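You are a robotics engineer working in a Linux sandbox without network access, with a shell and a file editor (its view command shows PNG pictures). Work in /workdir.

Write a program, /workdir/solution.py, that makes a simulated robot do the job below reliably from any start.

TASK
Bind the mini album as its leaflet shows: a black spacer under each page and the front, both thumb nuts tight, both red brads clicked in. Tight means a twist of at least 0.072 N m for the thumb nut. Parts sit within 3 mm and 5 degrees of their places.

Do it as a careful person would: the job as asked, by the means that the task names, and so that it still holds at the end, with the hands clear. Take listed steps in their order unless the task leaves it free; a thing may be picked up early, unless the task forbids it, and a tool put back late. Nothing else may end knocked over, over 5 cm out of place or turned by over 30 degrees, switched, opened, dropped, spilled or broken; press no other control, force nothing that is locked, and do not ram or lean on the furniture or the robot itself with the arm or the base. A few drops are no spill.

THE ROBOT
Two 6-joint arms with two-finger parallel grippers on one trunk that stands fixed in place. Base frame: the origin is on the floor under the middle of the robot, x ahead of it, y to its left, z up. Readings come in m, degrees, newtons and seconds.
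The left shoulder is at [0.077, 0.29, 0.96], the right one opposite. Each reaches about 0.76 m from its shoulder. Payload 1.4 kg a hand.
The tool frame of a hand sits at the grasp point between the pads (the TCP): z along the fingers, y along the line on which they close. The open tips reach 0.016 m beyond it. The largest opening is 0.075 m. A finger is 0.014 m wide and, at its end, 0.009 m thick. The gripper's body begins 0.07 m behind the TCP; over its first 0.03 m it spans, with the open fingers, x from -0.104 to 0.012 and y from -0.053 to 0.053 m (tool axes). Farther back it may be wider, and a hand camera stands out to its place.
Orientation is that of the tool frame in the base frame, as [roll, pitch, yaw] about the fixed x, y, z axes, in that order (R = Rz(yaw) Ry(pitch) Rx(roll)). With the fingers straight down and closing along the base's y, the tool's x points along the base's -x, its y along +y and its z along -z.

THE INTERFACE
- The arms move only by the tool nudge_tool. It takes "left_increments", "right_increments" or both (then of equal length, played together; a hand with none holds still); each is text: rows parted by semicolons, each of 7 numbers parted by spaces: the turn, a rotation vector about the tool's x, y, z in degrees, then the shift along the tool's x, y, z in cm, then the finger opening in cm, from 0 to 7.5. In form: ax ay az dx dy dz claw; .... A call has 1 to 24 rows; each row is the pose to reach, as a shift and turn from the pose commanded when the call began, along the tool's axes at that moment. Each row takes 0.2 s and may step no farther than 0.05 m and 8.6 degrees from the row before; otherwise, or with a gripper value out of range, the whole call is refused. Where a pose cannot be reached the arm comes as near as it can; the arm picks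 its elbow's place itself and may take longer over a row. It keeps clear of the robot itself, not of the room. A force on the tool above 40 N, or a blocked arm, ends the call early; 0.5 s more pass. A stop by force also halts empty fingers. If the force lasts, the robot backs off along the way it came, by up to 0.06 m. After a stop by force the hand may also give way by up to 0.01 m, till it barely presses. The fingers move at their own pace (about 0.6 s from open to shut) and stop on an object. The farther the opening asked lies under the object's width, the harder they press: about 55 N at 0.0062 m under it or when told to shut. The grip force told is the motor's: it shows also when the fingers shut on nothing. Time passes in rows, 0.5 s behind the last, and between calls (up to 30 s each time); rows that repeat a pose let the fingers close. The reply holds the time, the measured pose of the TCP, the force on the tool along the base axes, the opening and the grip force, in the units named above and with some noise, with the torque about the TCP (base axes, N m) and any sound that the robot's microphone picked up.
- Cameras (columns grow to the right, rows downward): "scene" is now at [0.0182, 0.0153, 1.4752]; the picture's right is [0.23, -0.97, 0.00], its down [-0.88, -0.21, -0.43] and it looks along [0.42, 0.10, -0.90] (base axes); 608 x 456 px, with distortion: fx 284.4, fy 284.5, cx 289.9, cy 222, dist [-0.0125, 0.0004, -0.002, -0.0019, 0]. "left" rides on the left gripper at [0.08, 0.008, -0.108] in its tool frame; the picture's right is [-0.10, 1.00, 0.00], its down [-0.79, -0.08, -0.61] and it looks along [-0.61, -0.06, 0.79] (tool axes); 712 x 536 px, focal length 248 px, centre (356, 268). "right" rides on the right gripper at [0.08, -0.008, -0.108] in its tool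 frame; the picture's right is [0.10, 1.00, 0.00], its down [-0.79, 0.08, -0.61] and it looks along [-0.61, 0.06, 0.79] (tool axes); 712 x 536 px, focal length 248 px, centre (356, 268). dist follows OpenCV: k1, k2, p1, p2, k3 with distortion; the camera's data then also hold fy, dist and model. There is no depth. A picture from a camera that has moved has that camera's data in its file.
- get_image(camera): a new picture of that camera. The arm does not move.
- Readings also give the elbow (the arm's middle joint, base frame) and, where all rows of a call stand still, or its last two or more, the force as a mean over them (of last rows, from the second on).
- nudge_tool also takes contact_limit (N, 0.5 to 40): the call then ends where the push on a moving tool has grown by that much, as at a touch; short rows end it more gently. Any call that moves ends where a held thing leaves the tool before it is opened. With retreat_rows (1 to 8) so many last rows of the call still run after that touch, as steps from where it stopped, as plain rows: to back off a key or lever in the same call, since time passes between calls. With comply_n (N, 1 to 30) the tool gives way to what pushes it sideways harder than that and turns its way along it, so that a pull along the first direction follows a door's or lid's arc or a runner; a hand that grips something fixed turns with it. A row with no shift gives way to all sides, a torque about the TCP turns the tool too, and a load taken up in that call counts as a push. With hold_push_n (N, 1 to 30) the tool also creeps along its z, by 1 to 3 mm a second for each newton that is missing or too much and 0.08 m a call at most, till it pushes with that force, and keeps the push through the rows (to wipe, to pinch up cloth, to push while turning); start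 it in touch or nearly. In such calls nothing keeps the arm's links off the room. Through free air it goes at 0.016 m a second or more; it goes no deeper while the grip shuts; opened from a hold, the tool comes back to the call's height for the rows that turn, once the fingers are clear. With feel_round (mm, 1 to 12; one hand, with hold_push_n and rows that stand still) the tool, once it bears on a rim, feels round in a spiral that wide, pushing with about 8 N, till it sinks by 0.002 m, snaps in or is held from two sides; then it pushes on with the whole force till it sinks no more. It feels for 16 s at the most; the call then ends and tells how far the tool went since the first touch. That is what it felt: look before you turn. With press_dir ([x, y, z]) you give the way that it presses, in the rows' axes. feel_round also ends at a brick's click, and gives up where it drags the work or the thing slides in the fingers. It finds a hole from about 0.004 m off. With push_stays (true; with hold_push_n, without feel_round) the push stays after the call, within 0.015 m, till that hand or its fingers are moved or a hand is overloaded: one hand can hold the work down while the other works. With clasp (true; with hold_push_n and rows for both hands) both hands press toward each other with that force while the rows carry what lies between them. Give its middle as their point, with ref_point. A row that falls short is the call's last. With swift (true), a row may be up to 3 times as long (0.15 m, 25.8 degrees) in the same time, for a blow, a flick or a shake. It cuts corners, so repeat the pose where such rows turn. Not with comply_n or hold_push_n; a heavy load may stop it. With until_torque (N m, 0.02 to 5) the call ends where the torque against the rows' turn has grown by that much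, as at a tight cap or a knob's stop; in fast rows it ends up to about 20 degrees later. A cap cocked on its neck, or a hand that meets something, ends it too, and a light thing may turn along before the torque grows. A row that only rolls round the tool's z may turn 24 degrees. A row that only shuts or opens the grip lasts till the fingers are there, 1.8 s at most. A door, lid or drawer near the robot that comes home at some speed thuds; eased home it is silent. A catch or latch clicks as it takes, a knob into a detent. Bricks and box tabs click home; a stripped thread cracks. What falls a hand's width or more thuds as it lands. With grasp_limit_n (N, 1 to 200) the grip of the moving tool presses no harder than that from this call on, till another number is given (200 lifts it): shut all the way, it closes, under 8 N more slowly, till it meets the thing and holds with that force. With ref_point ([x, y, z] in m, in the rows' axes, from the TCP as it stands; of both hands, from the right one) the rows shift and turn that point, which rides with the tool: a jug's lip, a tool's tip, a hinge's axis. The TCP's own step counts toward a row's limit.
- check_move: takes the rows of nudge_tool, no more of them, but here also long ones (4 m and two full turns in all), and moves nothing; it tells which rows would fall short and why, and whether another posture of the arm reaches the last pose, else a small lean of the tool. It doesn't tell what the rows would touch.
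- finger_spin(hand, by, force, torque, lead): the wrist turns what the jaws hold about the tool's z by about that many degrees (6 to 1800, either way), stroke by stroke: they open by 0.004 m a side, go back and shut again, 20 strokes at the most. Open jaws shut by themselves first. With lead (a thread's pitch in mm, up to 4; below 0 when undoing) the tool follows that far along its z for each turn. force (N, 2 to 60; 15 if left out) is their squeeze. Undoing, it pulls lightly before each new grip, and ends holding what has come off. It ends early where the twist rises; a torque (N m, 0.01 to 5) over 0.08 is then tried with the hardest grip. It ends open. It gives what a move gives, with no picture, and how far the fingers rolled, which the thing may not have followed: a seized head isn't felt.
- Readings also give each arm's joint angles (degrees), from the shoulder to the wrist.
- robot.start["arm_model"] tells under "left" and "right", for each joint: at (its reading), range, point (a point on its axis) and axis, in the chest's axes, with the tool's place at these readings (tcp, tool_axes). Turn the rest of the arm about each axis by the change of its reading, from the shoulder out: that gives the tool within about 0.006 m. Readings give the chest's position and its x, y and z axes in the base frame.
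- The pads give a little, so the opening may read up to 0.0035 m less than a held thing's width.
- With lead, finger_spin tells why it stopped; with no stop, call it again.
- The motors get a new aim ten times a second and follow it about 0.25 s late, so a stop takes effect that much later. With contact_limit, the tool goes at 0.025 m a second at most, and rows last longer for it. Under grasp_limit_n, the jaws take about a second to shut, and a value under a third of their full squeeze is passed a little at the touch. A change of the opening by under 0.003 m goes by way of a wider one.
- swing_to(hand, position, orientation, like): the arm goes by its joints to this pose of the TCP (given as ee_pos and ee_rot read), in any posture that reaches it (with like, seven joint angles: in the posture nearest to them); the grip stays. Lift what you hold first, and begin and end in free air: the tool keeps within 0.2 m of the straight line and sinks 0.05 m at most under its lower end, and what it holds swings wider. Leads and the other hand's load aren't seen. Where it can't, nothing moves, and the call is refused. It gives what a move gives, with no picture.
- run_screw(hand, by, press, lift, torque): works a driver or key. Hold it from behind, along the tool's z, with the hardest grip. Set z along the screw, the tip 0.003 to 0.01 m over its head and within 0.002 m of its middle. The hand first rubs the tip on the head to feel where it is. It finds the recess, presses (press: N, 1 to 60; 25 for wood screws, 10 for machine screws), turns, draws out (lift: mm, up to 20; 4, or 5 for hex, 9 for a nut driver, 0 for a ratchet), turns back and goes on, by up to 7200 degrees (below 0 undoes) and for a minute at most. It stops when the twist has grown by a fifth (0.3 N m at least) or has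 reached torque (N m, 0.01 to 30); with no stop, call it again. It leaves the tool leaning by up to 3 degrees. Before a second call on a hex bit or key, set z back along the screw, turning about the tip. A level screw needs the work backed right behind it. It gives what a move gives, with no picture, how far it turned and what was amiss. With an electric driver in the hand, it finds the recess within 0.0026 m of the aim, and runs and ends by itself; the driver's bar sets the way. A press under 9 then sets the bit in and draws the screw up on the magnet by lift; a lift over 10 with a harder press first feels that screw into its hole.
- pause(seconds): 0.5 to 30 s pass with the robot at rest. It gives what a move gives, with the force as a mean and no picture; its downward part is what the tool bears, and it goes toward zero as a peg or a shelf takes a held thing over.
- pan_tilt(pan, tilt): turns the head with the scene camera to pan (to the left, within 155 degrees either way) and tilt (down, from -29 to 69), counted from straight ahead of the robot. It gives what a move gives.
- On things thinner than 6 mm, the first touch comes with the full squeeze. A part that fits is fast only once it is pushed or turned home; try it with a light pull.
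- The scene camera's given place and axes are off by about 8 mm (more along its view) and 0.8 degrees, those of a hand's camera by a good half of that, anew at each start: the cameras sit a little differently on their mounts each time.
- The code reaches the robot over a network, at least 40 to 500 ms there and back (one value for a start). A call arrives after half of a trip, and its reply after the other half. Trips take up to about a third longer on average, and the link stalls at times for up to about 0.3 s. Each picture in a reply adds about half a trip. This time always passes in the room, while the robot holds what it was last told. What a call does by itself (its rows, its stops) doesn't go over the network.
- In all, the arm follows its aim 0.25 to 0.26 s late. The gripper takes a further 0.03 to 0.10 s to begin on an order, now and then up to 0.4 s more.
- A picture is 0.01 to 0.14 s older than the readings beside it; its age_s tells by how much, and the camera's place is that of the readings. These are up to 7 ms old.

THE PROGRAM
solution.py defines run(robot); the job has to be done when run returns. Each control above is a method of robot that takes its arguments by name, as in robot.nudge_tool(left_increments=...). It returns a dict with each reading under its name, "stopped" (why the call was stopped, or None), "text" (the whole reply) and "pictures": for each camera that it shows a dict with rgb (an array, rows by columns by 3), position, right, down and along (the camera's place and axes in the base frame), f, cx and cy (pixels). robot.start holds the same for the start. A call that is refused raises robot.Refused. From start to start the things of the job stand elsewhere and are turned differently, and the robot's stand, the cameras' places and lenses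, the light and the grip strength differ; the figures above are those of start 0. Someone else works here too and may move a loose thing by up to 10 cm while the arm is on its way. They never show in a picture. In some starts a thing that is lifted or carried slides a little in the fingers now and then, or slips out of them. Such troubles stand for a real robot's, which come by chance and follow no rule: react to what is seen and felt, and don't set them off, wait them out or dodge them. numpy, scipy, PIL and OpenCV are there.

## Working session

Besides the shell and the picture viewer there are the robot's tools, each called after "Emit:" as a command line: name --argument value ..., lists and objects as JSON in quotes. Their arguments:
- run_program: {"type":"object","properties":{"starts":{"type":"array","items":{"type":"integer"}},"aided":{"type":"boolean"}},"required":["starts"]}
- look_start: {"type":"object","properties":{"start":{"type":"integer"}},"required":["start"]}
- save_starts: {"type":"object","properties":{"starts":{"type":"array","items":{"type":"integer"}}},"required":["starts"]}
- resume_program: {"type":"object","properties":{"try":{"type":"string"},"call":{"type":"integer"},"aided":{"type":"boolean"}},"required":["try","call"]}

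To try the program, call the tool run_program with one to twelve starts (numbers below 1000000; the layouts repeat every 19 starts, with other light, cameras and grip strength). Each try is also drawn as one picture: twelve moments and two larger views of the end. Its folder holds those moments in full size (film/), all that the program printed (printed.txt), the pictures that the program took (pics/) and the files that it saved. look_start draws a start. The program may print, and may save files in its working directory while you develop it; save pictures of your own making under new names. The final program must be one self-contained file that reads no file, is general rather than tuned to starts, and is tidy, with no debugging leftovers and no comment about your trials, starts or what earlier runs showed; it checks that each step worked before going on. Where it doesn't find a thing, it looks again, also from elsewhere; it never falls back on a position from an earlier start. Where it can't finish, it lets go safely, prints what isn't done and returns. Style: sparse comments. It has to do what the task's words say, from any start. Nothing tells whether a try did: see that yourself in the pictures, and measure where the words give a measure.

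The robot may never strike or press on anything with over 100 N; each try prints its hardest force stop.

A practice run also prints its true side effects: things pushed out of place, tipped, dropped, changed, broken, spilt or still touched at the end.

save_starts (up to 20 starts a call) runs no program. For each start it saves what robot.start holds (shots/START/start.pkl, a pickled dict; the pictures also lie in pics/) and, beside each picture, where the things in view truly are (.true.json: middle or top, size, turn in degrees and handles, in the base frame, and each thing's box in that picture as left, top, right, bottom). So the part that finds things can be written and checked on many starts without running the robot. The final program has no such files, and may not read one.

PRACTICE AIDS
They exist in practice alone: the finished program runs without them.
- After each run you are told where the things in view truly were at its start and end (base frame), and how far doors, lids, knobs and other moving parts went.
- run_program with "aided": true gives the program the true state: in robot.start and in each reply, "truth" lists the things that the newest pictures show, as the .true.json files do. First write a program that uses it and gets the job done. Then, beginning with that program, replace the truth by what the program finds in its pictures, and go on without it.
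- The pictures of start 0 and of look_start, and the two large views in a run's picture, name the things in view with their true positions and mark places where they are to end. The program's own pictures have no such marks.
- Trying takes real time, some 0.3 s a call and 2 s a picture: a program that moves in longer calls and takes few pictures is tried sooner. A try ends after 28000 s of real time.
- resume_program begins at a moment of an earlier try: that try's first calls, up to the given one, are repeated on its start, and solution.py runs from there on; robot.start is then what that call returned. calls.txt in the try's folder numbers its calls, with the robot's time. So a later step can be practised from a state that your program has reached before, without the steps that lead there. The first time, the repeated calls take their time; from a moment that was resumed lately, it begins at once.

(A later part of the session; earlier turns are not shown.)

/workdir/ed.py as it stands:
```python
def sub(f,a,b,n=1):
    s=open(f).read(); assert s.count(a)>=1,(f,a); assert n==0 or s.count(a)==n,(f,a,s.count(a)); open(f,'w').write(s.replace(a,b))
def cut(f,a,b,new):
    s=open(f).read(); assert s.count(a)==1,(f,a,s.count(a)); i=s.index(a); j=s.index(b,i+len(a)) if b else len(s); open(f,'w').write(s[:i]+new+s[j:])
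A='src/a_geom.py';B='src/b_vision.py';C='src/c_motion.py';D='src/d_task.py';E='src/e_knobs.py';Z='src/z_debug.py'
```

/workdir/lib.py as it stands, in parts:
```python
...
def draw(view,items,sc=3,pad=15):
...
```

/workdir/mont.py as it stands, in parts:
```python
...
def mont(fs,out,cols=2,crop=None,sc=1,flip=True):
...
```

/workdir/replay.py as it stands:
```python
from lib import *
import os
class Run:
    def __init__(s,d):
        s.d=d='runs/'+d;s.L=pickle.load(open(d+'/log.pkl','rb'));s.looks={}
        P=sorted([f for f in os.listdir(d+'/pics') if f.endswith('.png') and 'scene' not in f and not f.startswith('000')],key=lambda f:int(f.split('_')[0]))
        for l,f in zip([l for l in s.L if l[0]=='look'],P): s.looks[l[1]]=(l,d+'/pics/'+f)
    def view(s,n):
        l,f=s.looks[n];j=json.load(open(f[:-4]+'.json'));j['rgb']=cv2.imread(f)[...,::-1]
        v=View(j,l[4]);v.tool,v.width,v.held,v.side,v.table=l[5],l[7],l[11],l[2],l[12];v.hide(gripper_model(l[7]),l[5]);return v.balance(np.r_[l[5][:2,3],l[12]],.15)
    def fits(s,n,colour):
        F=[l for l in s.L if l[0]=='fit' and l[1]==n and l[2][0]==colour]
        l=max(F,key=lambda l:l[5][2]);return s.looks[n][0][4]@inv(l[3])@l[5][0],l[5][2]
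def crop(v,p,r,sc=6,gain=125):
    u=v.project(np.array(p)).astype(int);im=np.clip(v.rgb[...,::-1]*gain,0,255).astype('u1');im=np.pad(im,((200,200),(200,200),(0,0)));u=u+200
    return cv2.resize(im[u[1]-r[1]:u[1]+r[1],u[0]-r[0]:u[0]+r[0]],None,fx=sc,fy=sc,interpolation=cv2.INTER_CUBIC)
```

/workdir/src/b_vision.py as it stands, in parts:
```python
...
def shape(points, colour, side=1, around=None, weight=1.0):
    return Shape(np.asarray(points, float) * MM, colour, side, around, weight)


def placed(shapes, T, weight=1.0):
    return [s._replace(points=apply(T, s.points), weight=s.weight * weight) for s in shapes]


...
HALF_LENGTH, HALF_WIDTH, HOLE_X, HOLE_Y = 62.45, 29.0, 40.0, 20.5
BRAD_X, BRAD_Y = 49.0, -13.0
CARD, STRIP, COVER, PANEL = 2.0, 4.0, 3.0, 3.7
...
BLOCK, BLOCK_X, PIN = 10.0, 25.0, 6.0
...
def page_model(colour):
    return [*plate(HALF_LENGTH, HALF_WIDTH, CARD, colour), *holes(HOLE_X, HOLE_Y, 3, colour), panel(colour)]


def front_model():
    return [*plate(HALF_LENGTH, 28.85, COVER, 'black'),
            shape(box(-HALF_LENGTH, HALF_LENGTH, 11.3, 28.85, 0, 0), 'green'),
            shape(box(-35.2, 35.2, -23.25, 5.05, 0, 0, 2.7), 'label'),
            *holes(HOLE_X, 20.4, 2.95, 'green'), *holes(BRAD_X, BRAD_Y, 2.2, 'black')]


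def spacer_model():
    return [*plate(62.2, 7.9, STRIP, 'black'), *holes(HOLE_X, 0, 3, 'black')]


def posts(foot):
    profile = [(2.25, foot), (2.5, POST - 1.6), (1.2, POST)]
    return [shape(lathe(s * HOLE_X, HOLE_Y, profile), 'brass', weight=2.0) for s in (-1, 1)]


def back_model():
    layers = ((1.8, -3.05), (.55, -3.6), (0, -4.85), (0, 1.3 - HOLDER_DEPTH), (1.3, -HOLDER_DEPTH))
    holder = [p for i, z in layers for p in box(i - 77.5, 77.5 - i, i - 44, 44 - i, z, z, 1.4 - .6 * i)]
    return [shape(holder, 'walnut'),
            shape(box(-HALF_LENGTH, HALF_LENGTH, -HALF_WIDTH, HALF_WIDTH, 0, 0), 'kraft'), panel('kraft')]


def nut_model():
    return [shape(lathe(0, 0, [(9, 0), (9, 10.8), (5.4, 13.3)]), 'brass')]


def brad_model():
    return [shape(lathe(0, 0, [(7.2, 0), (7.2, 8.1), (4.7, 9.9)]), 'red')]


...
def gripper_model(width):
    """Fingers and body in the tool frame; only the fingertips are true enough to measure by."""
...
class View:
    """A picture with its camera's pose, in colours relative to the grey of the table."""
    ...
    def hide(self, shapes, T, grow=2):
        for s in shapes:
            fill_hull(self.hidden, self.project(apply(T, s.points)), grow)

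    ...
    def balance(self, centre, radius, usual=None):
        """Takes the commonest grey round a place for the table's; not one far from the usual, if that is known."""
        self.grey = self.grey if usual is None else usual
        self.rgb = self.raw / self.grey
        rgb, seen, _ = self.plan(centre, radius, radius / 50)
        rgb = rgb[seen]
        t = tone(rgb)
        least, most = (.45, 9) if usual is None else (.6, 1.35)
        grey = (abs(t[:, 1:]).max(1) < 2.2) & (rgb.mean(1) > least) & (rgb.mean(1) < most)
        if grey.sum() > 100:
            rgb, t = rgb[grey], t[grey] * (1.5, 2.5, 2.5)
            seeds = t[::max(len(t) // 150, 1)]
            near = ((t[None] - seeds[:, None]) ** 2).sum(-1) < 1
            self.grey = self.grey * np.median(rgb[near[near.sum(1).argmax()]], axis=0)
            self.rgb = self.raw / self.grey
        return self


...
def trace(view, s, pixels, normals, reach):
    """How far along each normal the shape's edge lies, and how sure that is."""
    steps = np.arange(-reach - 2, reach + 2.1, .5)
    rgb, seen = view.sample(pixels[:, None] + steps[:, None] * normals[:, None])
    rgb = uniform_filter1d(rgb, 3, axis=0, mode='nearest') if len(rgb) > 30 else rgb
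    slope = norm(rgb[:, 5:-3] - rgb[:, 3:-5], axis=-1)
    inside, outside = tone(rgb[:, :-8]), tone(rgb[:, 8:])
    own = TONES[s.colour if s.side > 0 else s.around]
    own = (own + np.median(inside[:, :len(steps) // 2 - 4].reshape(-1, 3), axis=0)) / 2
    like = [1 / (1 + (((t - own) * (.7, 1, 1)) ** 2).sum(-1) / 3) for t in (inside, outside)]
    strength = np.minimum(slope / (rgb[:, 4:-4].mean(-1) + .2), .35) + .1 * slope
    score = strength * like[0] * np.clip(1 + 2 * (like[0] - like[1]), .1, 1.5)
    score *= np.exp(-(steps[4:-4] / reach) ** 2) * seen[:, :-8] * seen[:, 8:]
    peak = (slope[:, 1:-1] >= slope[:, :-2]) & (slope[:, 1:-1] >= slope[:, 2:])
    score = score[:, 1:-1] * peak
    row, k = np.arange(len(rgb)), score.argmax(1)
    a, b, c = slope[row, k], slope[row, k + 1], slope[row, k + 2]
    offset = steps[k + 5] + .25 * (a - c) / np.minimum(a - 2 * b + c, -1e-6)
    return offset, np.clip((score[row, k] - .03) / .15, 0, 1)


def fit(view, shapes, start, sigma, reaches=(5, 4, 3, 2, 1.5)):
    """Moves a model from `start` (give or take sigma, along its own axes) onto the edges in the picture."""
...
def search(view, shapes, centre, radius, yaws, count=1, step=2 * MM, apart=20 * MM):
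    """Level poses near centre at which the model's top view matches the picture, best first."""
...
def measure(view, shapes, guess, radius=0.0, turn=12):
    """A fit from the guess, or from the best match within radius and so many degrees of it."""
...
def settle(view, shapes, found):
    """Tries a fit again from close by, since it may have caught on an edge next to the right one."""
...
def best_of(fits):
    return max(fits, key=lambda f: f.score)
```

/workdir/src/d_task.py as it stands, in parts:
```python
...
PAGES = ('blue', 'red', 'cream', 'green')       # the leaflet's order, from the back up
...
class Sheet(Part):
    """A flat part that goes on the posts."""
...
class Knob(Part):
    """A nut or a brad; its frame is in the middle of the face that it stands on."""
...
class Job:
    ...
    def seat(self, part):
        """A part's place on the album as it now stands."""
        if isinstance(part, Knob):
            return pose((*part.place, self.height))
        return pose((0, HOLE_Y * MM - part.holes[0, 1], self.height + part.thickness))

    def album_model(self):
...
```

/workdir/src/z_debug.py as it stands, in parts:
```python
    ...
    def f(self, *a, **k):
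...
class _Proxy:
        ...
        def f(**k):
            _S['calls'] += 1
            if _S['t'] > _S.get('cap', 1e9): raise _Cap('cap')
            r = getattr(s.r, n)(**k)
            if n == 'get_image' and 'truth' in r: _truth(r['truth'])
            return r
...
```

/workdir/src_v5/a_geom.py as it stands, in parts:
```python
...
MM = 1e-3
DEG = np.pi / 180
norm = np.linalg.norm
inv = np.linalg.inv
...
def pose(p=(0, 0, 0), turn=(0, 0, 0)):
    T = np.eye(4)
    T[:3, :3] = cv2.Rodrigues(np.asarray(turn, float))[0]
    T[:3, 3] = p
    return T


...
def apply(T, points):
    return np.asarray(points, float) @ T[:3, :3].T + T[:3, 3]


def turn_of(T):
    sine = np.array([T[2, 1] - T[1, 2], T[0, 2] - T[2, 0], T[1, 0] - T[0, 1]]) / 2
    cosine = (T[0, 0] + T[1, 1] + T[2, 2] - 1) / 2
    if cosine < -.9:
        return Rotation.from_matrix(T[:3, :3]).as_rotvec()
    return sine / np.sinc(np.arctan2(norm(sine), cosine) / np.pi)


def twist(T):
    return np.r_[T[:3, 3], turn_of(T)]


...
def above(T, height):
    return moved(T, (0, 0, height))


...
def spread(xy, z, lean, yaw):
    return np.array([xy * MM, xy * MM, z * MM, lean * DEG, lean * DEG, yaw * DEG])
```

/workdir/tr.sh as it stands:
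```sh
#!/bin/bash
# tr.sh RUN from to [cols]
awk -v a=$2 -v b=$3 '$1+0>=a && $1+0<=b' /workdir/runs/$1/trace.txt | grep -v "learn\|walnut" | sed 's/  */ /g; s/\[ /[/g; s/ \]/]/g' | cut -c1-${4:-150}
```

```bash
cd /workdir; cat > bench.py <<'E'
from replay import *
import sys,re
def dummy(k,capped=0):
    j=Job.__new__(Job); j.height=0.;j.todo=[];j.done=[]
    for name in PAGES+('front',):
        shapes,t=(front_model(),COVER) if name=='front' else (page_model(name),CARD)
        j.todo+=[Sheet('spacer',spacer_model(),16,STRIP),Sheet(name,shapes,2*HALF_WIDTH,t)]
    j.todo+=[Knob('nut',nut_model(),18,0,(s*HOLE_X,HOLE_Y),3) for s in (-1,1)]+[Knob('brad',brad_model(),14.4,BLOCK,(s*BRAD_X,BRAD_Y),1.5) for s in (-1,1)]
    for _ in range(k):
        p=j.todo[0];p.seat=j.seat(p);j.height+=p.thickness if isinstance(p,Sheet) else 0
        if p.name=='nut': p.arm=1
        j.done.append(j.todo.pop(0))
    return j
def cases(run):
    R=Run(run);k=-1;last=None;out=[];seen=set();truth=None;usual={}
    for side in ('left','right'): usual[side]=np.median([R.view(n).grey for n in [n for n in R.looks if R.looks[n][0][2]==side][:5]],axis=0)
    order=['spacer','blue','spacer','red','spacer','cream','spacer','green','spacer','front']
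    for l in open(R.d+'/trace.txt'):
        if '====' in l:
            name=l.split()[3]
            if name!=last: k+=1;last=name
            if name=='nut': break
        m=re.search(r' o(\d+) walnut',l)
        if m and k>=0:
            n=int(m[1]);L=R.looks[n][0]
            if L[11] is None or n in seen: continue
            seen.add(n)
            F=[f for f in R.L if f[0]=='fit' and f[1]==n]
            W=[f for f in F if f[2][0]=='walnut'];S=[f for f in F if f[2][0]!='walnut']
            if not S: continue
            out.append(dict(run=run,n=n,k=k,file=R.looks[n][1],camera=L[4],tool=L[5],width=L[7],table=L[12],usual=usual[L[2]],side=L[2],album=W[0][4],sheet=max(S,key=lambda f:f[5][2])[5][0],old=max(W,key=lambda f:f[5][2])[5][0]))
    return out
def load(c):
    j=json.load(open(c['file'][:-4]+'.json'));j['rgb']=cv2.imread(c['file'])[...,::-1]
    v=View(j,c['camera']);v.hide(gripper_model(c['width']),c['tool']);v.balance(np.r_[c['tool'][:2,3],c['table']],.15,c['usual'])
    job=dummy(c['k']);v.hide(job.todo[0].shapes,c['sheet']);job.album=c['album'];return v,job
if __name__=='__main__':
    C=[c for s in range(19,31) for c in cases('017_start%d'%s)];pickle.dump(C,open('cases.pkl','wb'));print(len(C))
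    D=np.array([twist(inv(c['album'])@c['old'])/spread(1,1,1,1) for c in C])
    print(np.percentile(abs(D),[50,90,97,99,100],axis=0))
    for c,d in zip(C,D):
        if norm(d[:3])>4 or norm(d[3:])>2: print(c['run'][-2:],c['n'],c['k'],c['side'],d)
E
python3 bench.py
```

```text
831
[[ 0.35  0.42  0.54  0.5   0.43  0.16]
 [ 1.54  1.24  2.15  1.44  1.71  0.45]
 [ 2.49  2.04  4.07  2.59  2.78  0.77]
 [ 2.99  2.65  6.31  3.3   4.35  1.1 ]
 [ 4.76  7.46 17.78  5.18  6.61  1.79]]
19 27 1 right [ 0.74  0.39 -2.62 -3.04 -1.51 -0.42]
19 111 9 left [ 2.82  0.5  -1.76 -0.8   2.9   0.22]
19 112 9 left [-0.41  0.24  1.37 -3.12 -1.09 -0.57]
20 26 1 left [ 0.75 -1.34 -4.41  0.94  2.55 -0.15]
20 28 1 left [ 0.15 -0.67  1.16 -1.97 -1.72 -0.38]
20 29 1 left [-0.45  0.22  1.86 -2.76 -1.8  -0.5 ]
20 46 3 right [-2.49  0.04  0.84  1.89 -0.22  0.98]
20 69 5 right [ 1.82 -1.91 -7.27  1.99 -2.32  0.82]
20 70 5 right [-1.61  0.85  5.64  0.27  2.19 -0.29]
20 97 7 left [-0.4   1.85  1.19 -2.13 -1.69 -0.12]
20 98 7 left [ 0.13 -1.58  0.83 -1.73 -1.04 -0.4 ]
21 30 1 right [-0.06 -0.8   5.72 -3.28  4.08  1.09]
21 31 1 right [ 0.12 -1.24  5.2  -1.02  3.02  0.84]
21 33 1 right [ 0.2  -2.04  2.99  1.48  1.82  0.51]
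21 53 3 right [-2.8  -0.01  2.63 -1.71 -2.2  -0.11]
21 73 5 right [ 0.48 -1.23 -2.79 -1.57  2.15 -0.18]
21 74 5 right [ 0.93 -2.27 -6.37  3.33 -2.44  0.61]
21 75 5 right [ 2.97 -0.8  -0.92 -0.49  1.91 -0.5 ]
21 99 7 left [ 0.2  -0.25  0.64 -2.61 -0.21 -0.36]
21 100 7 left [-0.25  0.96  0.25 -2.79 -0.39 -0.46]
22 27 1 right [ 0.44 -1.04 -0.63  1.05  2.23  0.21]
22 28 1 right [-0.54 -0.57  2.96  0.51  2.26  0.44]
22 30 1 right [-0.58 -0.23 -0.28  1.79 -1.64  0.06]
22 55 3 right [-1.67  0.12  4.55  0.91 -6.61  0.77]
22 56 3 right [-0.08 -0.27 -1.55  0.04  3.26 -0.29]
22 96 7 left [ 0.19 -1.5   1.55 -1.78 -0.89 -0.6 ]
22 111 9 left [ 0.23 -0.28  1.55 -2.55 -0.47 -0.61]
24 29 1 right [ 0.65 -1.46  4.54 -0.35  4.01  0.92]
24 30 1 right [-4.1   0.6  -1.89 -0.17 -1.57 -0.27]
24 52 3 right [ 0.07 -0.54 -2.96 -1.53  1.67 -0.26]
24 53 3 right [-0.25 -0.17 -3.1  -1.39  1.57 -0.26]
24 57 3 right [-0.07  0.05  1.58  0.62 -1.96  0.09]
24 58 3 right [ 1.89 -0.47  2.49  1.34 -2.5   0.  ]
24 59 3 right [ 0.13  0.25  4.56  2.6  -4.23  0.99]
24 60 3 right [-0.06 -0.34 -4.69 -2.31  4.06 -0.89]
24 61 3 right [-3.72 -0.07 -1.21  1.03  1.81  0.6 ]
24 62 3 right [-0.75 -0.22  2.7   1.95 -2.67  0.49]
24 80 5 right [-0.   -1.29  2.03  0.6  -2.13 -1.36]
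24 82 5 right [ 1.07 -2.22 -8.66  0.96 -1.45  0.66]
24 83 5 right [-0.58  1.66  6.   -0.19  1.74 -0.22]
24 112 7 left [-0.22  0.84 -0.23 -2.59 -1.38 -0.4 ]
24 115 7 left [ 2.93 -0.08 -1.48 -2.32  1.28 -0.31]
24 129 9 left [ 0.32 -0.48 -1.51  0.82  1.9   0.11]
24 131 9 left [ 0.15 -0.89 -0.06  0.82  1.98 -0.01]
24 140 9 left [  2.79   1.84 -11.05   1.56  -1.56   0.36]
24 149 9 left [ 0.85 -1.19 -4.01  3.15  0.83  0.7 ]
24 151 9 left [ 0.27 -0.4  -3.31  3.3   0.63  0.63]
24 154 9 left [ 0.25 -1.04 -2.25  3.4   0.42  0.6 ]
24 156 9 left [ 0.35  0.22 -4.52  3.09  0.81  0.64]
24 162 9 left [ 1.27 -0.59 -1.81 -0.18 -2.7   0.08]
25 29 1 left [-0.48  0.7   1.59 -2.72 -2.11 -0.62]
25 30 1 left [ 0.08  0.04  2.13 -2.71 -1.78 -0.6 ]
25 31 1 left [-0.53  0.51  1.16 -1.96 -1.41 -0.44]
25 32 1 left [ 0.1  -0.91  1.37 -1.96 -1.29 -0.52]
25 42 2 right [ 0.26 -0.76 -0.43  1.56 -1.35  0.74]
25 49 3 right [ 1.23  0.04  1.58  1.58 -1.39  0.39]
25 50 3 right [ 0.6  -0.75  0.99  1.53 -1.63  0.56]
25 70 5 right [-0.09  0.12  1.57  1.35 -1.53  0.72]
25 72 5 right [ 1.23 -0.25  3.1   1.53 -2.5   0.38]
25 98 7 left [-0.31 -4.32  0.36 -1.22 -0.25 -0.62]
25 129 7 left [ 1.07 -0.24  2.42 -0.51 -2.32  0.12]
25 130 7 left [ 0.8  -1.8  -5.86  1.18  1.27  0.3 ]
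25 142 8 left [ 0.26 -1.24  1.25 -2.27  0.49 -0.23]
25 185 9 left [-0.42  1.61  1.97 -1.61 -2.   -0.01]
25 186 9 left [ 3.26 -0.87 -3.3   0.65  3.82  0.25]
26 51 3 right [-0.57 -0.47  2.73  2.34 -4.73  0.75]
26 52 3 right [ 0.61 -0.05 -0.25  0.27  2.14 -0.11]
26 72 5 right [-0.41 -1.19  3.08 -0.96 -2.21 -1.22]
26 74 5 right [-1.14 -0.03  2.41  2.61 -4.55  1.21]
26 97 7 right [-1.95 -0.87  0.61  0.48  1.92  0.5 ]
26 113 9 left [-0.98  0.34  1.86 -2.59 -1.92 -0.33]
26 114 9 left [-0.04 -0.16  1.54 -2.29 -1.38 -0.39]
26 115 9 left [ 2.72  0.2  -2.32 -1.07  2.78  0.05]
27 30 1 left [ 4.07 -0.79 -1.09 -0.03  1.07 -0.02]
27 45 3 right [-0.46 -0.67  3.24  4.36 -5.21  1.32]
27 70 5 right [-0.47 -1.02  0.66  2.41 -2.12  0.42]
27 113 9 left [-0.49  0.37  1.09 -2.24 -0.76 -0.52]
28 18 0 right [-0.05 -0.36 -2.03 -1.09  2.08 -0.53]
28 27 1 left [ 0.02 -0.63  1.71 -2.08 -1.79 -0.57]
28 29 1 left [ 0.22 -2.32  1.49 -1.8  -1.65 -0.76]
28 37 2 left [ 0.02  1.18  0.11  1.83 -0.61  0.95]
28 63 5 right [ 0.31  0.27  2.61  1.22 -3.74  0.7 ]
28 64 5 right [-0.33  0.24 -0.51 -0.1   2.84 -0.46]
28 65 5 right [ 2.99 -2.62 -7.83  2.27 -2.23  0.71]
28 66 5 right [ 1.37 -1.21 -0.74  2.02  0.06 -0.38]
28 78 5 right [-0.23  1.31  3.05 -2.75  3.98 -0.83]
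28 79 5 right [-1.16  0.84  3.44 -1.44 -4.4  -0.26]
28 110 8 left [ 0.08 -1.84  0.12  1.62  1.13  0.39]
28 116 9 left [ 0.95 -0.08  0.96 -1.31 -5.66  0.08]
28 117 9 left [ 2.    1.05 -4.06 -4.25 -1.1  -1.31]
28 119 9 left [ 1.46 -1.15 -4.24 -1.1   0.49 -0.25]
28 121 9 left [-2.99 -0.55  7.21  1.71  1.76  0.16]
29 40 2 right [-1.72 -0.14  0.26  2.44  0.58  0.04]
29 48 3 right [  4.76   7.46 -17.78   3.61   0.8    0.77]
29 49 3 right [ 1.97 -5.93 -6.48 -5.18  1.73 -0.4 ]
29 50 3 right [-1.96 -0.22 -2.28  2.55 -1.4   0.52]
29 51 3 right [-0.17 -0.65 -3.07 -3.23  5.1  -1.79]
29 52 3 right [-1.21  1.53  5.91 -0.62 -0.52 -0.11]
29 53 3 right [ 1.76 -1.8  -7.06  2.64 -2.19  1.31]
29 54 3 right [ 0.34 -0.09 -3.07 -3.38  5.18 -1.1 ]
29 55 3 right [ 1.51 -1.69 -1.26  5.06 -3.32  1.1 ]
29 56 3 right [ 0.23  0.07 -1.42  2.28 -1.07  0.34]
29 57 3 right [ 0.43 -0.48  1.15  1.15 -2.63  0.02]
29 58 3 right [-0.63  0.    0.88  1.08 -1.72  0.12]
29 59 3 right [ 0.15 -0.61  1.93  1.45 -3.8   0.56]
29 60 3 right [ 0.06 -0.3  -1.04 -1.57  5.49 -0.92]
29 61 3 right [-0.74  0.15 -0.91  1.25 -3.59  0.87]
29 62 3 right [-0.91  2.65  6.17 -1.    2.69 -0.76]
29 67 3 right [-0.86 -0.88  2.61  2.15 -2.17  0.85]
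29 99 6 right [ 0.59 -0.17 -0.02  1.37 -1.89  0.36]
29 129 9 left [ 2.35 -0.18 -1.54  0.05  2.68  0.29]
29 133 9 left [ 2.72 -0.2  -0.54 -0.1   2.09  0.21]
29 137 9 left [ 2.59  0.47 -0.46 -0.28  1.99  0.29]
29 145 9 left [ 2.37 -1.05 -0.79 -0.65  2.31  0.19]
29 149 9 left [ 2.07 -0.26 -1.1   0.09  2.61  0.32]
30 29 1 right [ 0.79 -1.82 -0.54 -0.42  2.38  0.08]
30 31 1 right [ 0.85 -0.89  4.98  1.43  3.47  0.31]
30 37 2 right [-0.49 -1.35  0.8   3.12 -0.5   0.19]
30 40 2 right [-0.34 -1.1   0.19  1.95 -0.44  0.23]
30 41 2 right [ 0.48  0.04  0.05  1.4  -1.29  0.76]
30 71 5 right [-1.09  0.05  2.43  1.7  -3.74  0.77]
30 98 7 right [-1.62 -0.93  4.33  0.45  2.3   0.38]
30 99 7 right [-1.54 -1.29  2.78  0.78  1.87  0.46]
```

```bash
cd /workdir; cp -r src src_v6; cat > p1.py <<'E'
from ed import *
sub(B,"""    score = strength * like[0] * np.clip(1 + 2 * (like[0] - like[1]), .1, 1.5)
""","""    alone = s.side > 0 and s.around is not None
    score = strength * like[0] * np.clip((4 if alone else 2) * (like[0] - like[1]) + (not alone), .05, 1.5)
""")
sub(B,"return [shape(holder, 'walnut'),","return [shape(holder, 'walnut', 1, 'table'),")
sub(B,"""        least, most = (.45, 9) if usual is None else (.6, 1.35)
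        grey = (abs(t[:, 1:]).max(1) < 2.2) &""","""        least, most, tinge = (.45, 9, 2.2) if usual is None else (.7, 1.35, .7)
        grey = (abs(t[:, 1:]).max(1) < tinge) &""")
E
python3 p1.py; cat > an63.py <<'E'
from bench import *
import bench,collections,time
C=pickle.load(open('cases.pkl','rb'))
RS={}
E=collections.defaultdict(list)
for c in C:
    if c['run'] not in RS: RS[c['run']]=Run(c['run'])
    L=RS[c['run']].looks[c['n']][0];c['read']=L[10];c['mount']=L[6];E[c['run'],c['k'],c['side']].append(c)
U=spread(1,1,1,1)
out=[]
for key,cs in E.items():
    cs=cs[:9]
    if len(cs)<4 or key[1]%2==0 and int(key[0][-2:])%3: continue
    F=[]
    for c in cs:
        v,job=load(c);m=job.album_model()
        f=best_of([settle(v,m,measure(v,m,above(c['album'],z*MM))) for z in (0,)]+[settle(v,m,measure(v,m,c['old']))])
        c['rel']=inv(c['camera'])@f.T;c['score']=f.score
    r0=cs[2]
    for c in cs:
        cam=r0['camera'].copy();cam[:3,3]+=(c['read']@c['mount']-r0['read']@c['mount'])[:3,3]
        cam[:3,:3]=(r0['tool']@inv(r0['read'])@c['read']@c['mount'])[:3,:3]
        c['odo']=cam
        F.append(twist(inv(r0['album'])@cam@c['rel']))
    F=np.array(F);med=np.median(F[1:],axis=0);ref=r0['album']@pose(med[:3],med[3:])
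    for c in cs[1:]:
        c['ref']=c['camera']@inv(c['odo'])@ref;out.append(c)
pickle.dump(out,open('cases2.pkl','wb'))
for name,g in (('old',lambda c:c['old']),('new',lambda c:c['camera']@c['rel'])):
    D=np.array([twist(inv(c['ref'])@g(c))/U for c in out]);print(name,len(D));print(np.percentile(abs(D),[50,90,97,99,100],axis=0))
E
time python3 an63.py
```

```text
old 401
[[ 0.43  0.29  0.38  0.4   0.32  0.13]
 [ 2.06  1.38  2.49  1.65  1.85  0.49]
 [ 2.86  2.32  7.43  2.39  3.15  0.66]
 [ 3.47  2.68  8.57  3.24  4.16  0.84]
 [ 4.63  3.75 11.04  4.41  6.24  1.17]]
new 401
[[ 0.38  0.25  0.33  0.3   0.24  0.12]
 [ 1.83  1.14  1.72  1.32  1.51  0.39]
 [ 2.27  2.26  3.3   2.21  2.95  0.59]
 [ 2.82  2.58  9.94  3.09  3.74  0.8 ]
 [ 4.69  3.66 13.86  3.56  4.14  1.4 ]]
real	5m23.350s
user	5m17.876s
sys	0m2.358s
```

```bash
cd /workdir; cat > an64.py <<'E'
from bench import *
C=pickle.load(open('cases2.pkl','rb'));U=spread(1,1,1,1)
bad=[]
for c in C:
    d=twist(inv(c['ref'])@c['camera']@c['rel'])/U
    if abs(d[2])>2.8 or norm(d[3:])>3: 
        v,job=load(c);m=job.album_model();f=fit(v,m,c['ref'],spread(1,.5,.3,.3),(3,2,1.5))
        print(c['run'][-2:],c['n'],c['k'],c['side'],d,round(c['score'],2),round(f.score,2));bad.append((c,v,m,f))
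ims=[]
for c,v,m,f in bad[::max(len(bad)//4,1)][:4]:
    print(c['run'],c['n'])
    ims+=[draw(v,[(m,c['camera']@c['rel'])],2),draw(v,[(m,f.T)],2)]
mont([i[-430:,:440] for i in ims],'v/a.png',4,None,1,True)
E
python3 an64.py
```

```text
20 26 1 left [ 0.74  0.17 -1.48  0.16  3.03  0.19] 0.87 0.83
21 30 1 right [ 1.35  0.76  0.87 -3.23  1.34 -0.01] 0.97 0.88
21 73 5 right [-0.05 -1.78 -4.6   0.24  0.    0.4 ] 0.8 0.58
21 74 5 right [-0.71 -0.49  1.74  1.13 -3.28  0.01] 0.83 0.6
22 55 3 right [ 0.01 -0.12  1.79  3.41 -3.38  0.92] 0.77 0.65
24 58 3 right [ 0.61 -0.28  2.61  0.8  -2.91  0.06] 0.85 0.8
24 82 5 right [ 1.54 -1.61 -3.3   3.11 -3.07  0.56] 0.84 0.85
25 28 1 left [ 0.27  0.97 -2.56  3.56  3.04  0.97] 0.79 0.82
25 185 9 left [-0.43  0.02  1.96 -2.34 -2.14 -0.21] 0.95 0.85
25 186 9 left [ 1.08  1.43 -9.36  0.13  0.7  -0.  ] 0.87 0.77
26 51 3 right [ 1.37 -0.06  2.4   1.31 -4.14  0.27] 0.83 0.92
26 115 9 left [ 2.82  0.22 -4.35  1.03  3.74  0.56] 0.79 0.78
27 45 3 right [ 0.25  0.01  2.73  3.09 -3.72  1.4 ] 0.79 0.82
28 66 5 right [ 0.22  0.05  2.23  0.44 -3.29  0.63] 0.79 0.89
28 67 5 right [  4.69  -3.15 -11.43  -1.23   1.05  -0.36] 0.84 0.91
28 68 5 right [  4.35  -3.66 -10.01   1.44  -0.32  -0.05] 0.82 0.94
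28 99 7 left [ 0.57  0.7  -4.14  0.21  1.03  0.17] 0.87 0.83
28 117 9 left [ 2.79  1.79 -7.38 -2.94 -2.95 -0.8 ] 0.7 0.63
28 118 9 left [  3.95   3.53 -13.14  -0.41   0.04   0.01] 0.8 0.6
28 119 9 left [ 2.92  0.31 -9.94 -0.    0.   -0.23] 0.79 0.64
28 120 9 left [ 0.09 -1.72  2.68 -1.59 -3.93 -0.59] 0.84 0.6
29 49 3 right [-0.59  1.51  2.38 -2.98 -0.86  0.35] 0.8 0.7
29 50 3 right [-0.72  0.13  2.68  1.94 -3.98 -0.04] 0.72 0.65
29 53 3 right [ 1.54 -2.4  -8.77  2.21 -1.32  0.53] 0.76 0.61
29 56 3 right [  2.46  -3.51 -13.86   1.24   0.08   0.17] 0.74 0.7
30 31 1 right [ 0.59 -1.35  5.15  1.71  3.77  0.09] 0.76 0.61
017_start20 26
017_start24 82
017_start27 45
017_start28 118
```

View /workdir/v/a.png

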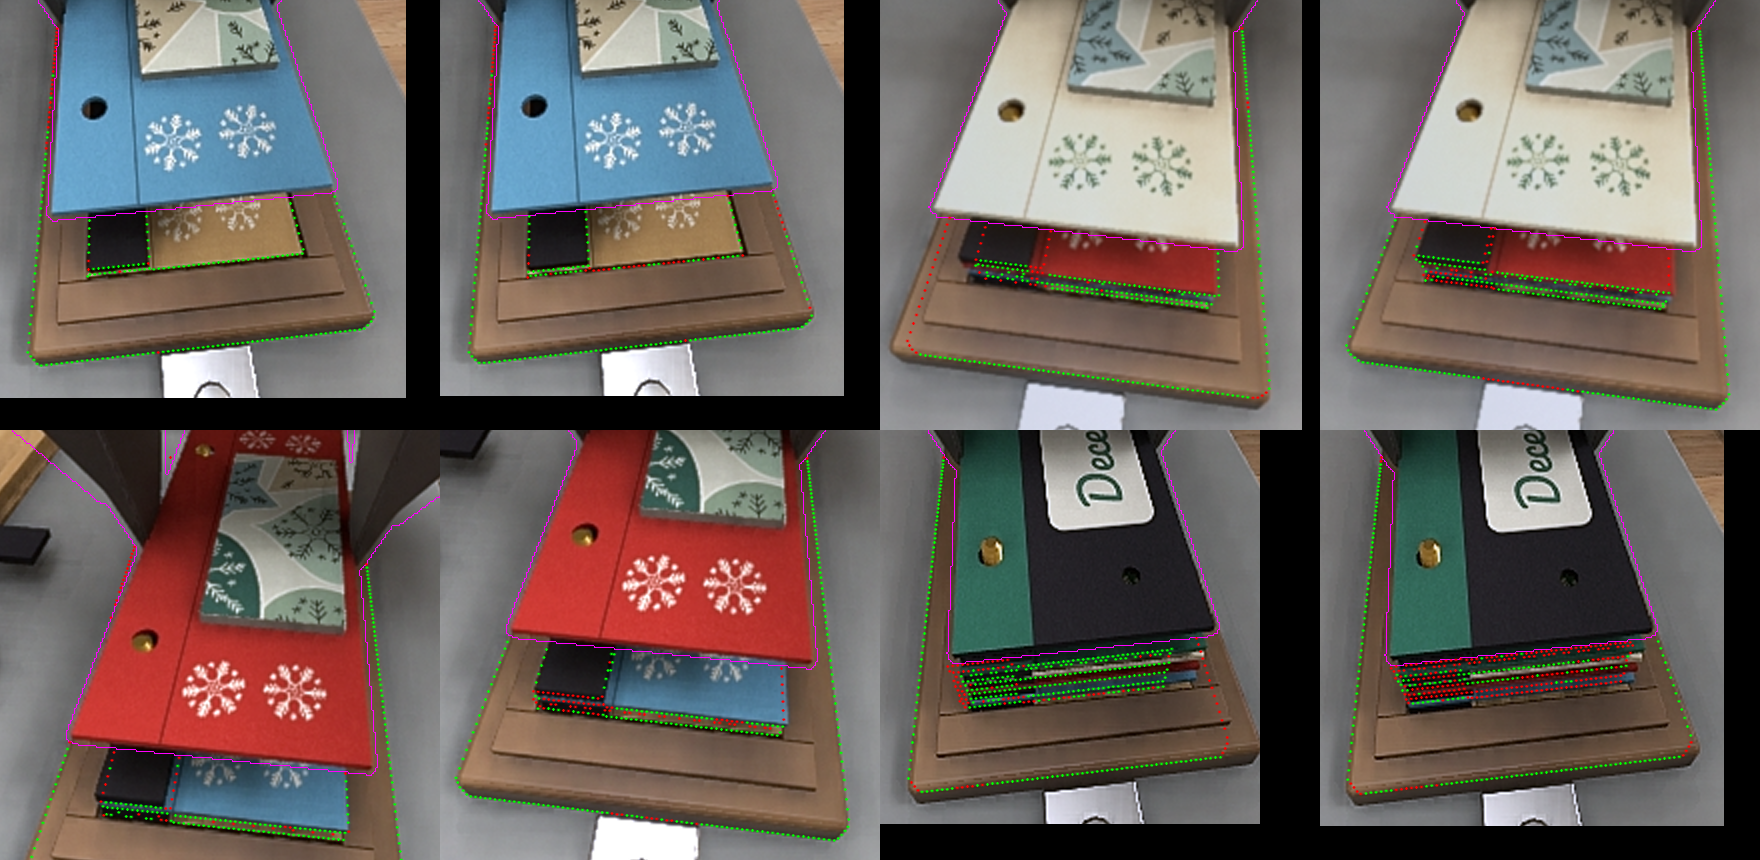

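```bash
cd /workdir; cat > an65.py <<'E'
from bench import *
import multiprocessing as mp
C=pickle.load(open('cases2.pkl','rb'));U=spread(1,1,1,1)
C=[c for i,c in enumerate(C) if i%2==0 or abs(twist(inv(c['ref'])@c['camera']@c['rel'])[2])>2.8*MM]
def model(job,top,low,back=1):
    sheets=job.done;m=back_model();m=m[:1]+placed(m[1:],np.eye(4),back if len(sheets)>2 else 1)
    for s in sheets:
        w=top if s in sheets[-2:] else low
        m+=[x._replace(side=x.side*(w>0)) for x in placed(s.shapes if s in sheets[-2:] else s.shapes[:1],s.seat,w)]
    return m+posts(job.height/MM)
V={'cur':(.5,.5,1,1.5,1),'top.5':(.5,0,0.01,1.5,1),'top.2':(.2,0,.01,1.5,1),'holder':(0,0,.01,1.5,1),'top.2 tight':(.2,0,.01,.3,1),'top.2 tight nosettle':(.2,0,.01,.3,0),'top.5 tight':(.5,0,.01,.3,1)}
P=np.diag(spread(1.2,1.2,.4,.25)**2)
def one(a):
    i,c=a;v,job=load(c);rng=np.random.default_rng(i);e=rng.normal(size=6)*spread(1.5,1.5,.4,.25);g=c['ref']@pose(e[:3],e[3:]);out=[]
    for top,low,back,tilt,st in V.values():
        m=model(job,top,low,back);f=fit(v,m,g,spread(3,3,tilt,2 if tilt>1 else .4),(7,5,4,3,2,1.5))
        if st: f=settle(v,m,f)
        N=5*inv(f.info+np.diag(spread(50,50,30,30)**-2))+np.diag(spread(.15,.25,.1,.05)**2)
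        x=P@inv(P+N)@twist(inv(g)@f.T);T=g@pose(x[:3],x[3:]);D=inv(c['ref'])@T
        p=np.array([0,20.5,35])*MM;out.append(np.r_[(apply(D,p)-p)/MM,turn_of(D)/DEG,f.score])
    return out
if __name__=='__main__':
    with mp.Pool(2) as p: R=np.array(p.map(one,list(enumerate(C))))
    pickle.dump((C,R),open('r65.pkl','wb'))
    for k,name in enumerate(V):
        print(name,len(R),'score',np.percentile(R[:,k,6],[2,10,50]));print(np.percentile(abs(R[:,k,:6]),[50,90,98],axis=0).ravel())
E
export OMP_NUM_THREADS=1 OPENBLAS_NUM_THREADS=1; time python3 an65.py
```

```text
cur 208 score [0.67 0.74 0.84]
[0.54 0.31 0.43 0.25 0.23 0.09 1.86 1.19 1.39 0.64 1.04 0.26 2.43 2.07 4.55 0.9  2.04 0.4 ]
top.5 208 score [0.65 0.71 0.85]
[0.59 0.33 0.4  0.27 0.27 0.1  1.89 1.05 1.27 0.64 1.07 0.27 2.35 2.04 1.71 1.03 1.99 0.44]
top.2 208 score [0.69 0.77 0.87]
[0.6  0.35 0.38 0.28 0.25 0.1  1.88 1.1  1.13 0.61 0.64 0.27 2.28 1.99 1.53 0.89 0.95 0.32]
holder 208 score [0.69 0.79 0.92]
[0.89 0.37 0.41 0.27 0.25 0.1  2.97 1.14 1.13 0.63 0.62 0.26 5.22 1.99 1.64 0.92 0.84 0.37]
top.2 tight 208 score [0.69 0.77 0.87]
[0.6  0.31 0.4  0.27 0.23 0.1  1.93 1.12 1.2  0.62 0.62 0.27 2.35 1.99 1.58 0.87 0.75 0.33]
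top.2 tight nosettle 208 score [0.53 0.71 0.84]
[0.69 0.31 0.42 0.3  0.25 0.1  2.16 1.12 1.16 0.65 0.62 0.27 3.53 2.02 1.58 0.89 0.74 0.35]
top.5 tight 208 score [0.67 0.76 0.85]
[0.62 0.3  0.42 0.26 0.24 0.1  1.91 1.12 1.28 0.6  0.67 0.27 2.3  2.06 1.72 0.9  1.1  0.37]
real	2m54.979s
user	5m17.536s
sys	0m2.962s
```

```bash
cd /workdir; cat > an66.py <<'E'
import re,glob,pickle,numpy as np
np.set_printoptions(suppress=True,precision=1,linewidth=200)
def arr(s): return np.array([float(x) for x in re.findall(r'-?\d+\.?\d*(?:e-?\d+)?',s)])
rows=[]
for f in sorted(glob.glob('runs/01[67]_start*/trace.txt')):
    L=pickle.load(open(f.replace('trace.txt','log.pkl'),'rb'));looks={l[1]:l for l in L if l[0]=='look'};S=[l for l in L if l[0]=='sense']
    tr=None;kind=None
    for l in open(f):
        if '====' in l: kind=l.split()[3];load=0;z0=None
        if kind!='nut': continue
        if 'TRUE' in l: tr=l
        if ' feel ' in l: load=1
        m=re.search(r' o(\d+) ',l)
        if m: n=int(m[1])
        if 'grip ->' in l and z0 is None:
            t=float(l.split()[0]);s=min(S,key=lambda s:abs(s[7]-t)+100*(s[6]>.02));z0=s[3][2,3];t0=tr
        if 'check_knob ->' in l and tr:
            e=arr(l.split('->')[1])[:3]
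            P=[(p.split()[0],arr(p)) for p in tr.split('TRUE')[1].split('|')];nuts=[p for k,p in P if k=='nut']
            if not nuts: continue
            p=max(nuts,key=lambda p:p[2]);tz=p[2]-37.65
            rows.append((f[5:16],np.sign(p[0]),load,(looks[n][10][2,3]-z0)*1000,e[2],tz))
for s in (-1,1):
  for load in (0,1):
    R=np.array([r[3:] for r in rows if r[1]==s and r[2]==load]);d=R[:,:2]-R[:,2:]
    print(s,load,len(R),d.mean(0),d.std(0),d.min(0),d.max(0))
last=None
for r in rows:
    if r[2]:
        if r[:2]!=last: print('\n',r[0],r[1],end=': ');last=r[:2]
        print('%.1f/%.0f'%(r[3],r[5]),end=' ')
E
python3 an66.py
```

```text
-1 0 34 [ 7.4 -0.1] [11.3  2.1] [-0.1 -5. ] [30.3  2.9]
-1 1 52 [10.3 -0.8] [12.7  3.1] [-0.7 -6.5] [29.5  3.2]
1 0 32 [ 6.7 -0.3] [11.7  0.8] [-1.  -1.7] [27.8  1.1]
1 1 27 [ 3.8 -0.4] [9.6 0.9] [-0.9 -2.5] [27.4  1. ]

 016_start1/ -1.0: 37.4/8 37.9/8 37.4/8 37.4/8 37.7/8 37.6/8 37.7/8 37.6/8 
 016_start10 1.0: 31.8/4 
 016_start2/ 1.0: 31.6/5 
 016_start4/ 1.0: 31.3/4 
 016_start5/ -1.0: 34.3/8 34.6/8 34.6/8 34.8/8 34.6/8 34.7/8 34.3/8 34.7/8 31.5/4 
 016_start8/ 1.0: 31.1/4 
 016_start9/ -1.0: 32.1/5 
 017_start19 -1.0: 5.8/4 
 017_start19 1.0: 7.5/8 7.5/8 4.6/5 
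 017_start20 -1.0: 4.7/5 
 017_start20 1.0: 4.2/4 
 017_start21 -1.0: 6.6/4 
 017_start21 1.0: 4.9/4 
 017_start22 -1.0: 9.1/8 9.7/8 9.2/8 9.9/8 9.3/8 9.2/8 9.6/8 9.3/8 9.7/8 6.5/4 6.0/4 
 017_start22 1.0: 8.2/8 8.4/8 8.1/8 5.3/4 
 017_start24 -1.0: 9.2/8 9.2/8 8.7/8 9.4/8 9.1/8 8.9/8 9.3/8 9.1/8 5.5/4 
 017_start24 1.0: 7.8/8 4.3/4 
 017_start25 -1.0: 8.8/8 8.7/8 5.7/5 
 017_start25 1.0: 7.6/8 7.8/8 7.5/8 7.7/8 7.9/8 4.3/4 
 017_start26 -1.0: 6.5/4 6.8/5 
 017_start26 1.0: 7.8/8 4.9/4 
 017_start27 -1.0: 6.3/4 6.4/4 
 017_start27 1.0: 5.6/5 
 017_start28 -1.0: 6.1/5 
 017_start28 1.0: 4.4/4 
 017_start29 -1.0: 6.4/4 
 017_start29 1.0: 4.6/4 
 017_start30 -1.0: 9.0/8 5.5/5 
 017_start30 1.0: 8.0/8 
```

```bash
cd /workdir; cat > an67.py <<'E'
import re,glob,sys,numpy as np,collections
def arr(s): return np.array([float(x) for x in re.findall(r'-?\d+\.?\d*(?:e-?\d+)?',s)])
for f in sorted(glob.glob('runs/%s_start*/trace.txt'%sys.argv[1])):
    D=collections.defaultdict(list);arm='';fl=0;zp=None;ep=0;EP=collections.defaultdict(list)
    for l in open(f):
        if '====' in l: ep+=1
        if 'plan ->' in l and 'cost' in l: arm=l.split('cost')[1].split()[1][0].upper()
        if ' feel ' in l: fl=1
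        if 'play ->' in l and fl:
            a=arr(l.split('off')[1]);fl=0;D[arm,'feel'].append(a[8]-a[2]/3);EP[ep,arm].append(a[8]-a[2]/3)
        if ' go ->' in l:
            a=arr(l.split('->')[1].replace('x',' '));
            if zp is not None and abs(a[0]-380)<60 and abs(a[1])<70 and abs(a[2]-zp)>4: D[arm,'up' if a[2]>zp else 'down'].append(a[12])
            zp=a[2]
    print(f[9:16],' '.join('%s%s %.1f±%.1f'%(k[0],k[1],np.mean(v),np.std(v)) for k,v in sorted(D.items()) if k[0]), '| ep',' '.join('%s%.1f'%(k[1],np.mean(v)) for k,v in EP.items() if len(v)>4))
E
python3 an67.py 017
```

```text
start19 Ldown 0.3±0.5 Lfeel 1.0±0.8 Lup -0.7±0.5 Rdown -0.0±0.8 Rfeel 1.7±0.9 Rup -1.1±0.6 | ep R0.8 L1.6 R2.1
start20 Ldown -0.0±0.9 Lfeel 0.9±1.4 Lup -1.2±0.8 Rdown 0.1±0.8 Rfeel 1.4±1.1 Rup -1.4±0.6 | ep R1.1 R1.1 R1.0 L1.0 R1.0
start21 Ldown 0.1±1.2 Lfeel 0.9±0.9 Lup -0.9±0.4 Rdown 0.2±0.9 Rfeel 1.6±0.6 Rup -1.1±0.7 | ep R1.9 L0.6
start22 Ldown 0.1±0.6 Lfeel 1.2±0.6 Lup -1.1±0.3 Rdown 0.1±0.8 Rfeel 1.5±1.1 Rup -1.1±0.6 | ep R1.1 R2.4
start23 Rdown -0.6±0.9 Rfeel 1.7±0.3 Rup -1.6±0.5 | ep 
start24 Ldown 0.1±0.4 Lfeel 0.6±1.2 Lup -1.2±0.5 Rdown 0.3±1.7 Rfeel 1.5±0.9 Rup -1.2±0.6 | ep R1.2 R1.6 R2.0 L0.4 R1.2
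start25 Ldown 0.0±0.9 Lfeel 0.8±1.0 Lup -1.3±0.6 Rdown -0.7±1.1 Rfeel 1.6±0.7 Rup -0.9±0.4 | ep R1.8 R1.3 L0.4 L1.1 L1.5 R1.9
start26 Ldown -1.8±0.0 Lfeel 1.8±0.6 Lup -1.0±0.2 Rdown 0.1±1.0 Rfeel 1.5±0.8 Rup -1.3±0.5 | ep 
start27 Ldown -0.2±1.2 Lfeel 1.8±1.0 Lup -1.1±0.5 Rdown 0.3±0.8 Rfeel 1.7±1.0 Rup -1.4±0.6 | ep L2.1
start28 Ldown 0.5±0.7 Lfeel 1.3±1.2 Lup -0.6±0.6 Rdown 0.2±1.2 Rfeel 1.5±1.4 Rup -0.9±0.8 | ep R0.8
start29 Ldown 0.4±0.6 Lfeel 1.5±0.9 Lup -1.0±0.8 Rdown 0.5±1.2 Rfeel 3.2±2.0 Rup -1.3±0.7 | ep R5.2
start30 Ldown 0.6±0.6 Lfeel 1.7±0.5 Lup -1.1±0.4 Rdown -0.3±0.9 Rfeel 1.7±0.9 Rup -1.1±0.4 | ep R0.9 R1.1 R1.6 R1.9
```

```bash
cd /workdir; ./tr.sh 017_start29 885 960 170 | grep -v "go ->" | cut -c1-150 | head -42; for s in 19 20 21 22 24 25 26 27 28 29 30; do echo -n "$s: "; grep -B2 "take -> False" runs/017_start$s/trace.txt | sed 's/  */ /g' | awk '/grip ->/ && $7>5{printf "%s:w%s ", $1, $5} /sight ->/{printf "%s:%s ", $1, $4}'; echo; done
```

```text
 889 play -> None off [-1.1 -0.87 -1.46] [0.14 0.08 0.11] F [1.1, -2.6, 1.5] M [0.08, -0.01, -0.03] w 56.7 f 2.2 
 889 TRUE front [-0.7 0.7 33.] y-45 t1 | back [-0.7 0.7 18.] y-45 t0
 889 o128 black 0.91 473 [0.04 0.02 -0.04 0.15 -0.09 -0.01] 
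 889 check -> [-1.08 -0.05 -6.76 -1.08 0.16 -7.13]
 889 feel sway [3.1 3.1]
 896 play -> None off [-1.29 -0.09 -3.75] [0.18 -0.06 0.01] F [-2.1, 1.7, 1.6] M [0.04, -0.01, 0.0] w 56.7 f 2.2 
 896 TRUE front [-0.7 0.7 30.] y-45 t1 | back [-0. 0. 18.] y-45 t0
 896 o129 black 0.84 473 [-0.13 0.01 0.14 0.14 0.12 0.03] 
 896 check -> [-1.3 0.03 -10.11 -1.31 0.15 -10.17]
 901 grip -> w 66.5 f 0.1
 902 TRUE front [-0.7 0.7 29.] y-45 t1 | back [-0. 0. 18.] y-45 t0
 902 o130 black 0.84 475 [-1.34 -0.15 1.03 1.37 0.92 -0.08] 
 902 seated -> False [-1.31 -0.15 1.17 1.38 0.8 0.01]
 902 bind ==== front call 403
 902 plan -> front cost 6 left grip [-3. 0. 12.] tilt 10
 905 TRUE front [-0.7 0.7 29.] y-45 t1 | back [-0. 0. 18.] y-45 t0
 905 o131 black 0.9 444 [-0.02 3.5 0.04 0.02 0.01 -0.] (8 fits)
 905 sight -> True [371.6 -21.8 799.3] yaw -45.2 lean 1.5
 910 TRUE front [-0.7 0.7 29.] y-45 t1 | back [-0. 0. 18.] y-45 t0
 910 o132 black 0.84 488 [0.17 -0.98 -0.64 -0.12 -0.1 -0.06] (7 fits)
 910 sight -> True [371.1 -22.6 798.6] yaw -45.2 lean 1.3
 914 grip -> w 56.4 f 53.0
 914 take -> True
 914 TRUE front [-1.4 0. 29.] y-45 t0 | back [-0.7 -0.7 18.] y-45 t0
 914 o133 black 0.83 469 [0.21 0.06 -0.06 -0.6 0.13 -0.06] 
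 914 check -> [-1.35 -0.37 -9.91 -1.37 -0.33 -11.2]
 918 grip -> w 66.5 f 0.1
 920 TRUE front [-0. 0. 29.] y-45 t1 | back [-0.7 -0.7 18.] y-45 t0
 920 o134 black 0.85 478 [-1.53 -0.49 0.99 0.85 0.78 -0.1] 
 920 seated -> False [-1.09 -0.39 1.27 0.91 0.74 -0.03]
 920 bind ==== front call 415
 920 plan -> front cost 6 left grip [-3. 0. 12.] tilt 10
 923 TRUE front [-0. 0. 29.] y-45 t1 | back [-0.7 -0.7 18.] y-45 t0
 923 o135 black 0.85 446 [-0.02 3.49 0.05 0.08 0.03 0.] (8 fits)
 923 sight -> True [371.5 -22.4 799.4] yaw -45.2 lean 1.3
 928 TRUE front [-0. 0. 29.] y-45 t1 | back [-0.7 -0.7 18.] y-45 t0
 928 o136 black 0.87 491 [0.01 -0. 5. 0.01 -0.02 0.] (7 fits)
 928 sight -> True [371.6 -22.8 799.5] yaw -45.3 lean 1.2
 933 grip -> w 56.7 f 52.8
 933 take -> True
 933 TRUE front [-0.7 0.7 28.] y-45 t1 | back [-0.7 0.7 18.] y-45 t0
 933 o137 black 0.85 475 [-0.2 0.05 -0.85 0.03 -0.07 0.03] 
19: 190:w14.7 262:w56.5 273:w56.7 
20: 
21: 99:w14.6 170:w56.6 296:w56.7 309:w56.6 515:w14.6 528:w14.7 754:w56.7 
22: 135:w56.9 194:w14.9 205:w15.0 216:w14.5 278:w56.8 631:w56.6 
24: 180:w14.9 188:w14.5 251:w56.8 260:w56.5 435:w56.7 504:w14.8 513:w14.7 619:w56.7 
25: 81:w14.6 306:w14.4 
26: 160:w57.1 172:w57.1 391:w14.5 410:w14.5 535:w14.8 
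27: 304:w14.7 361:w56.9 422:w14.8 431:w14.4 
28: 573:w14.8 
29: 218:w14.5 243:w14.5 493:w14.5 793:w14.5 
30: 582:w56.4 
```

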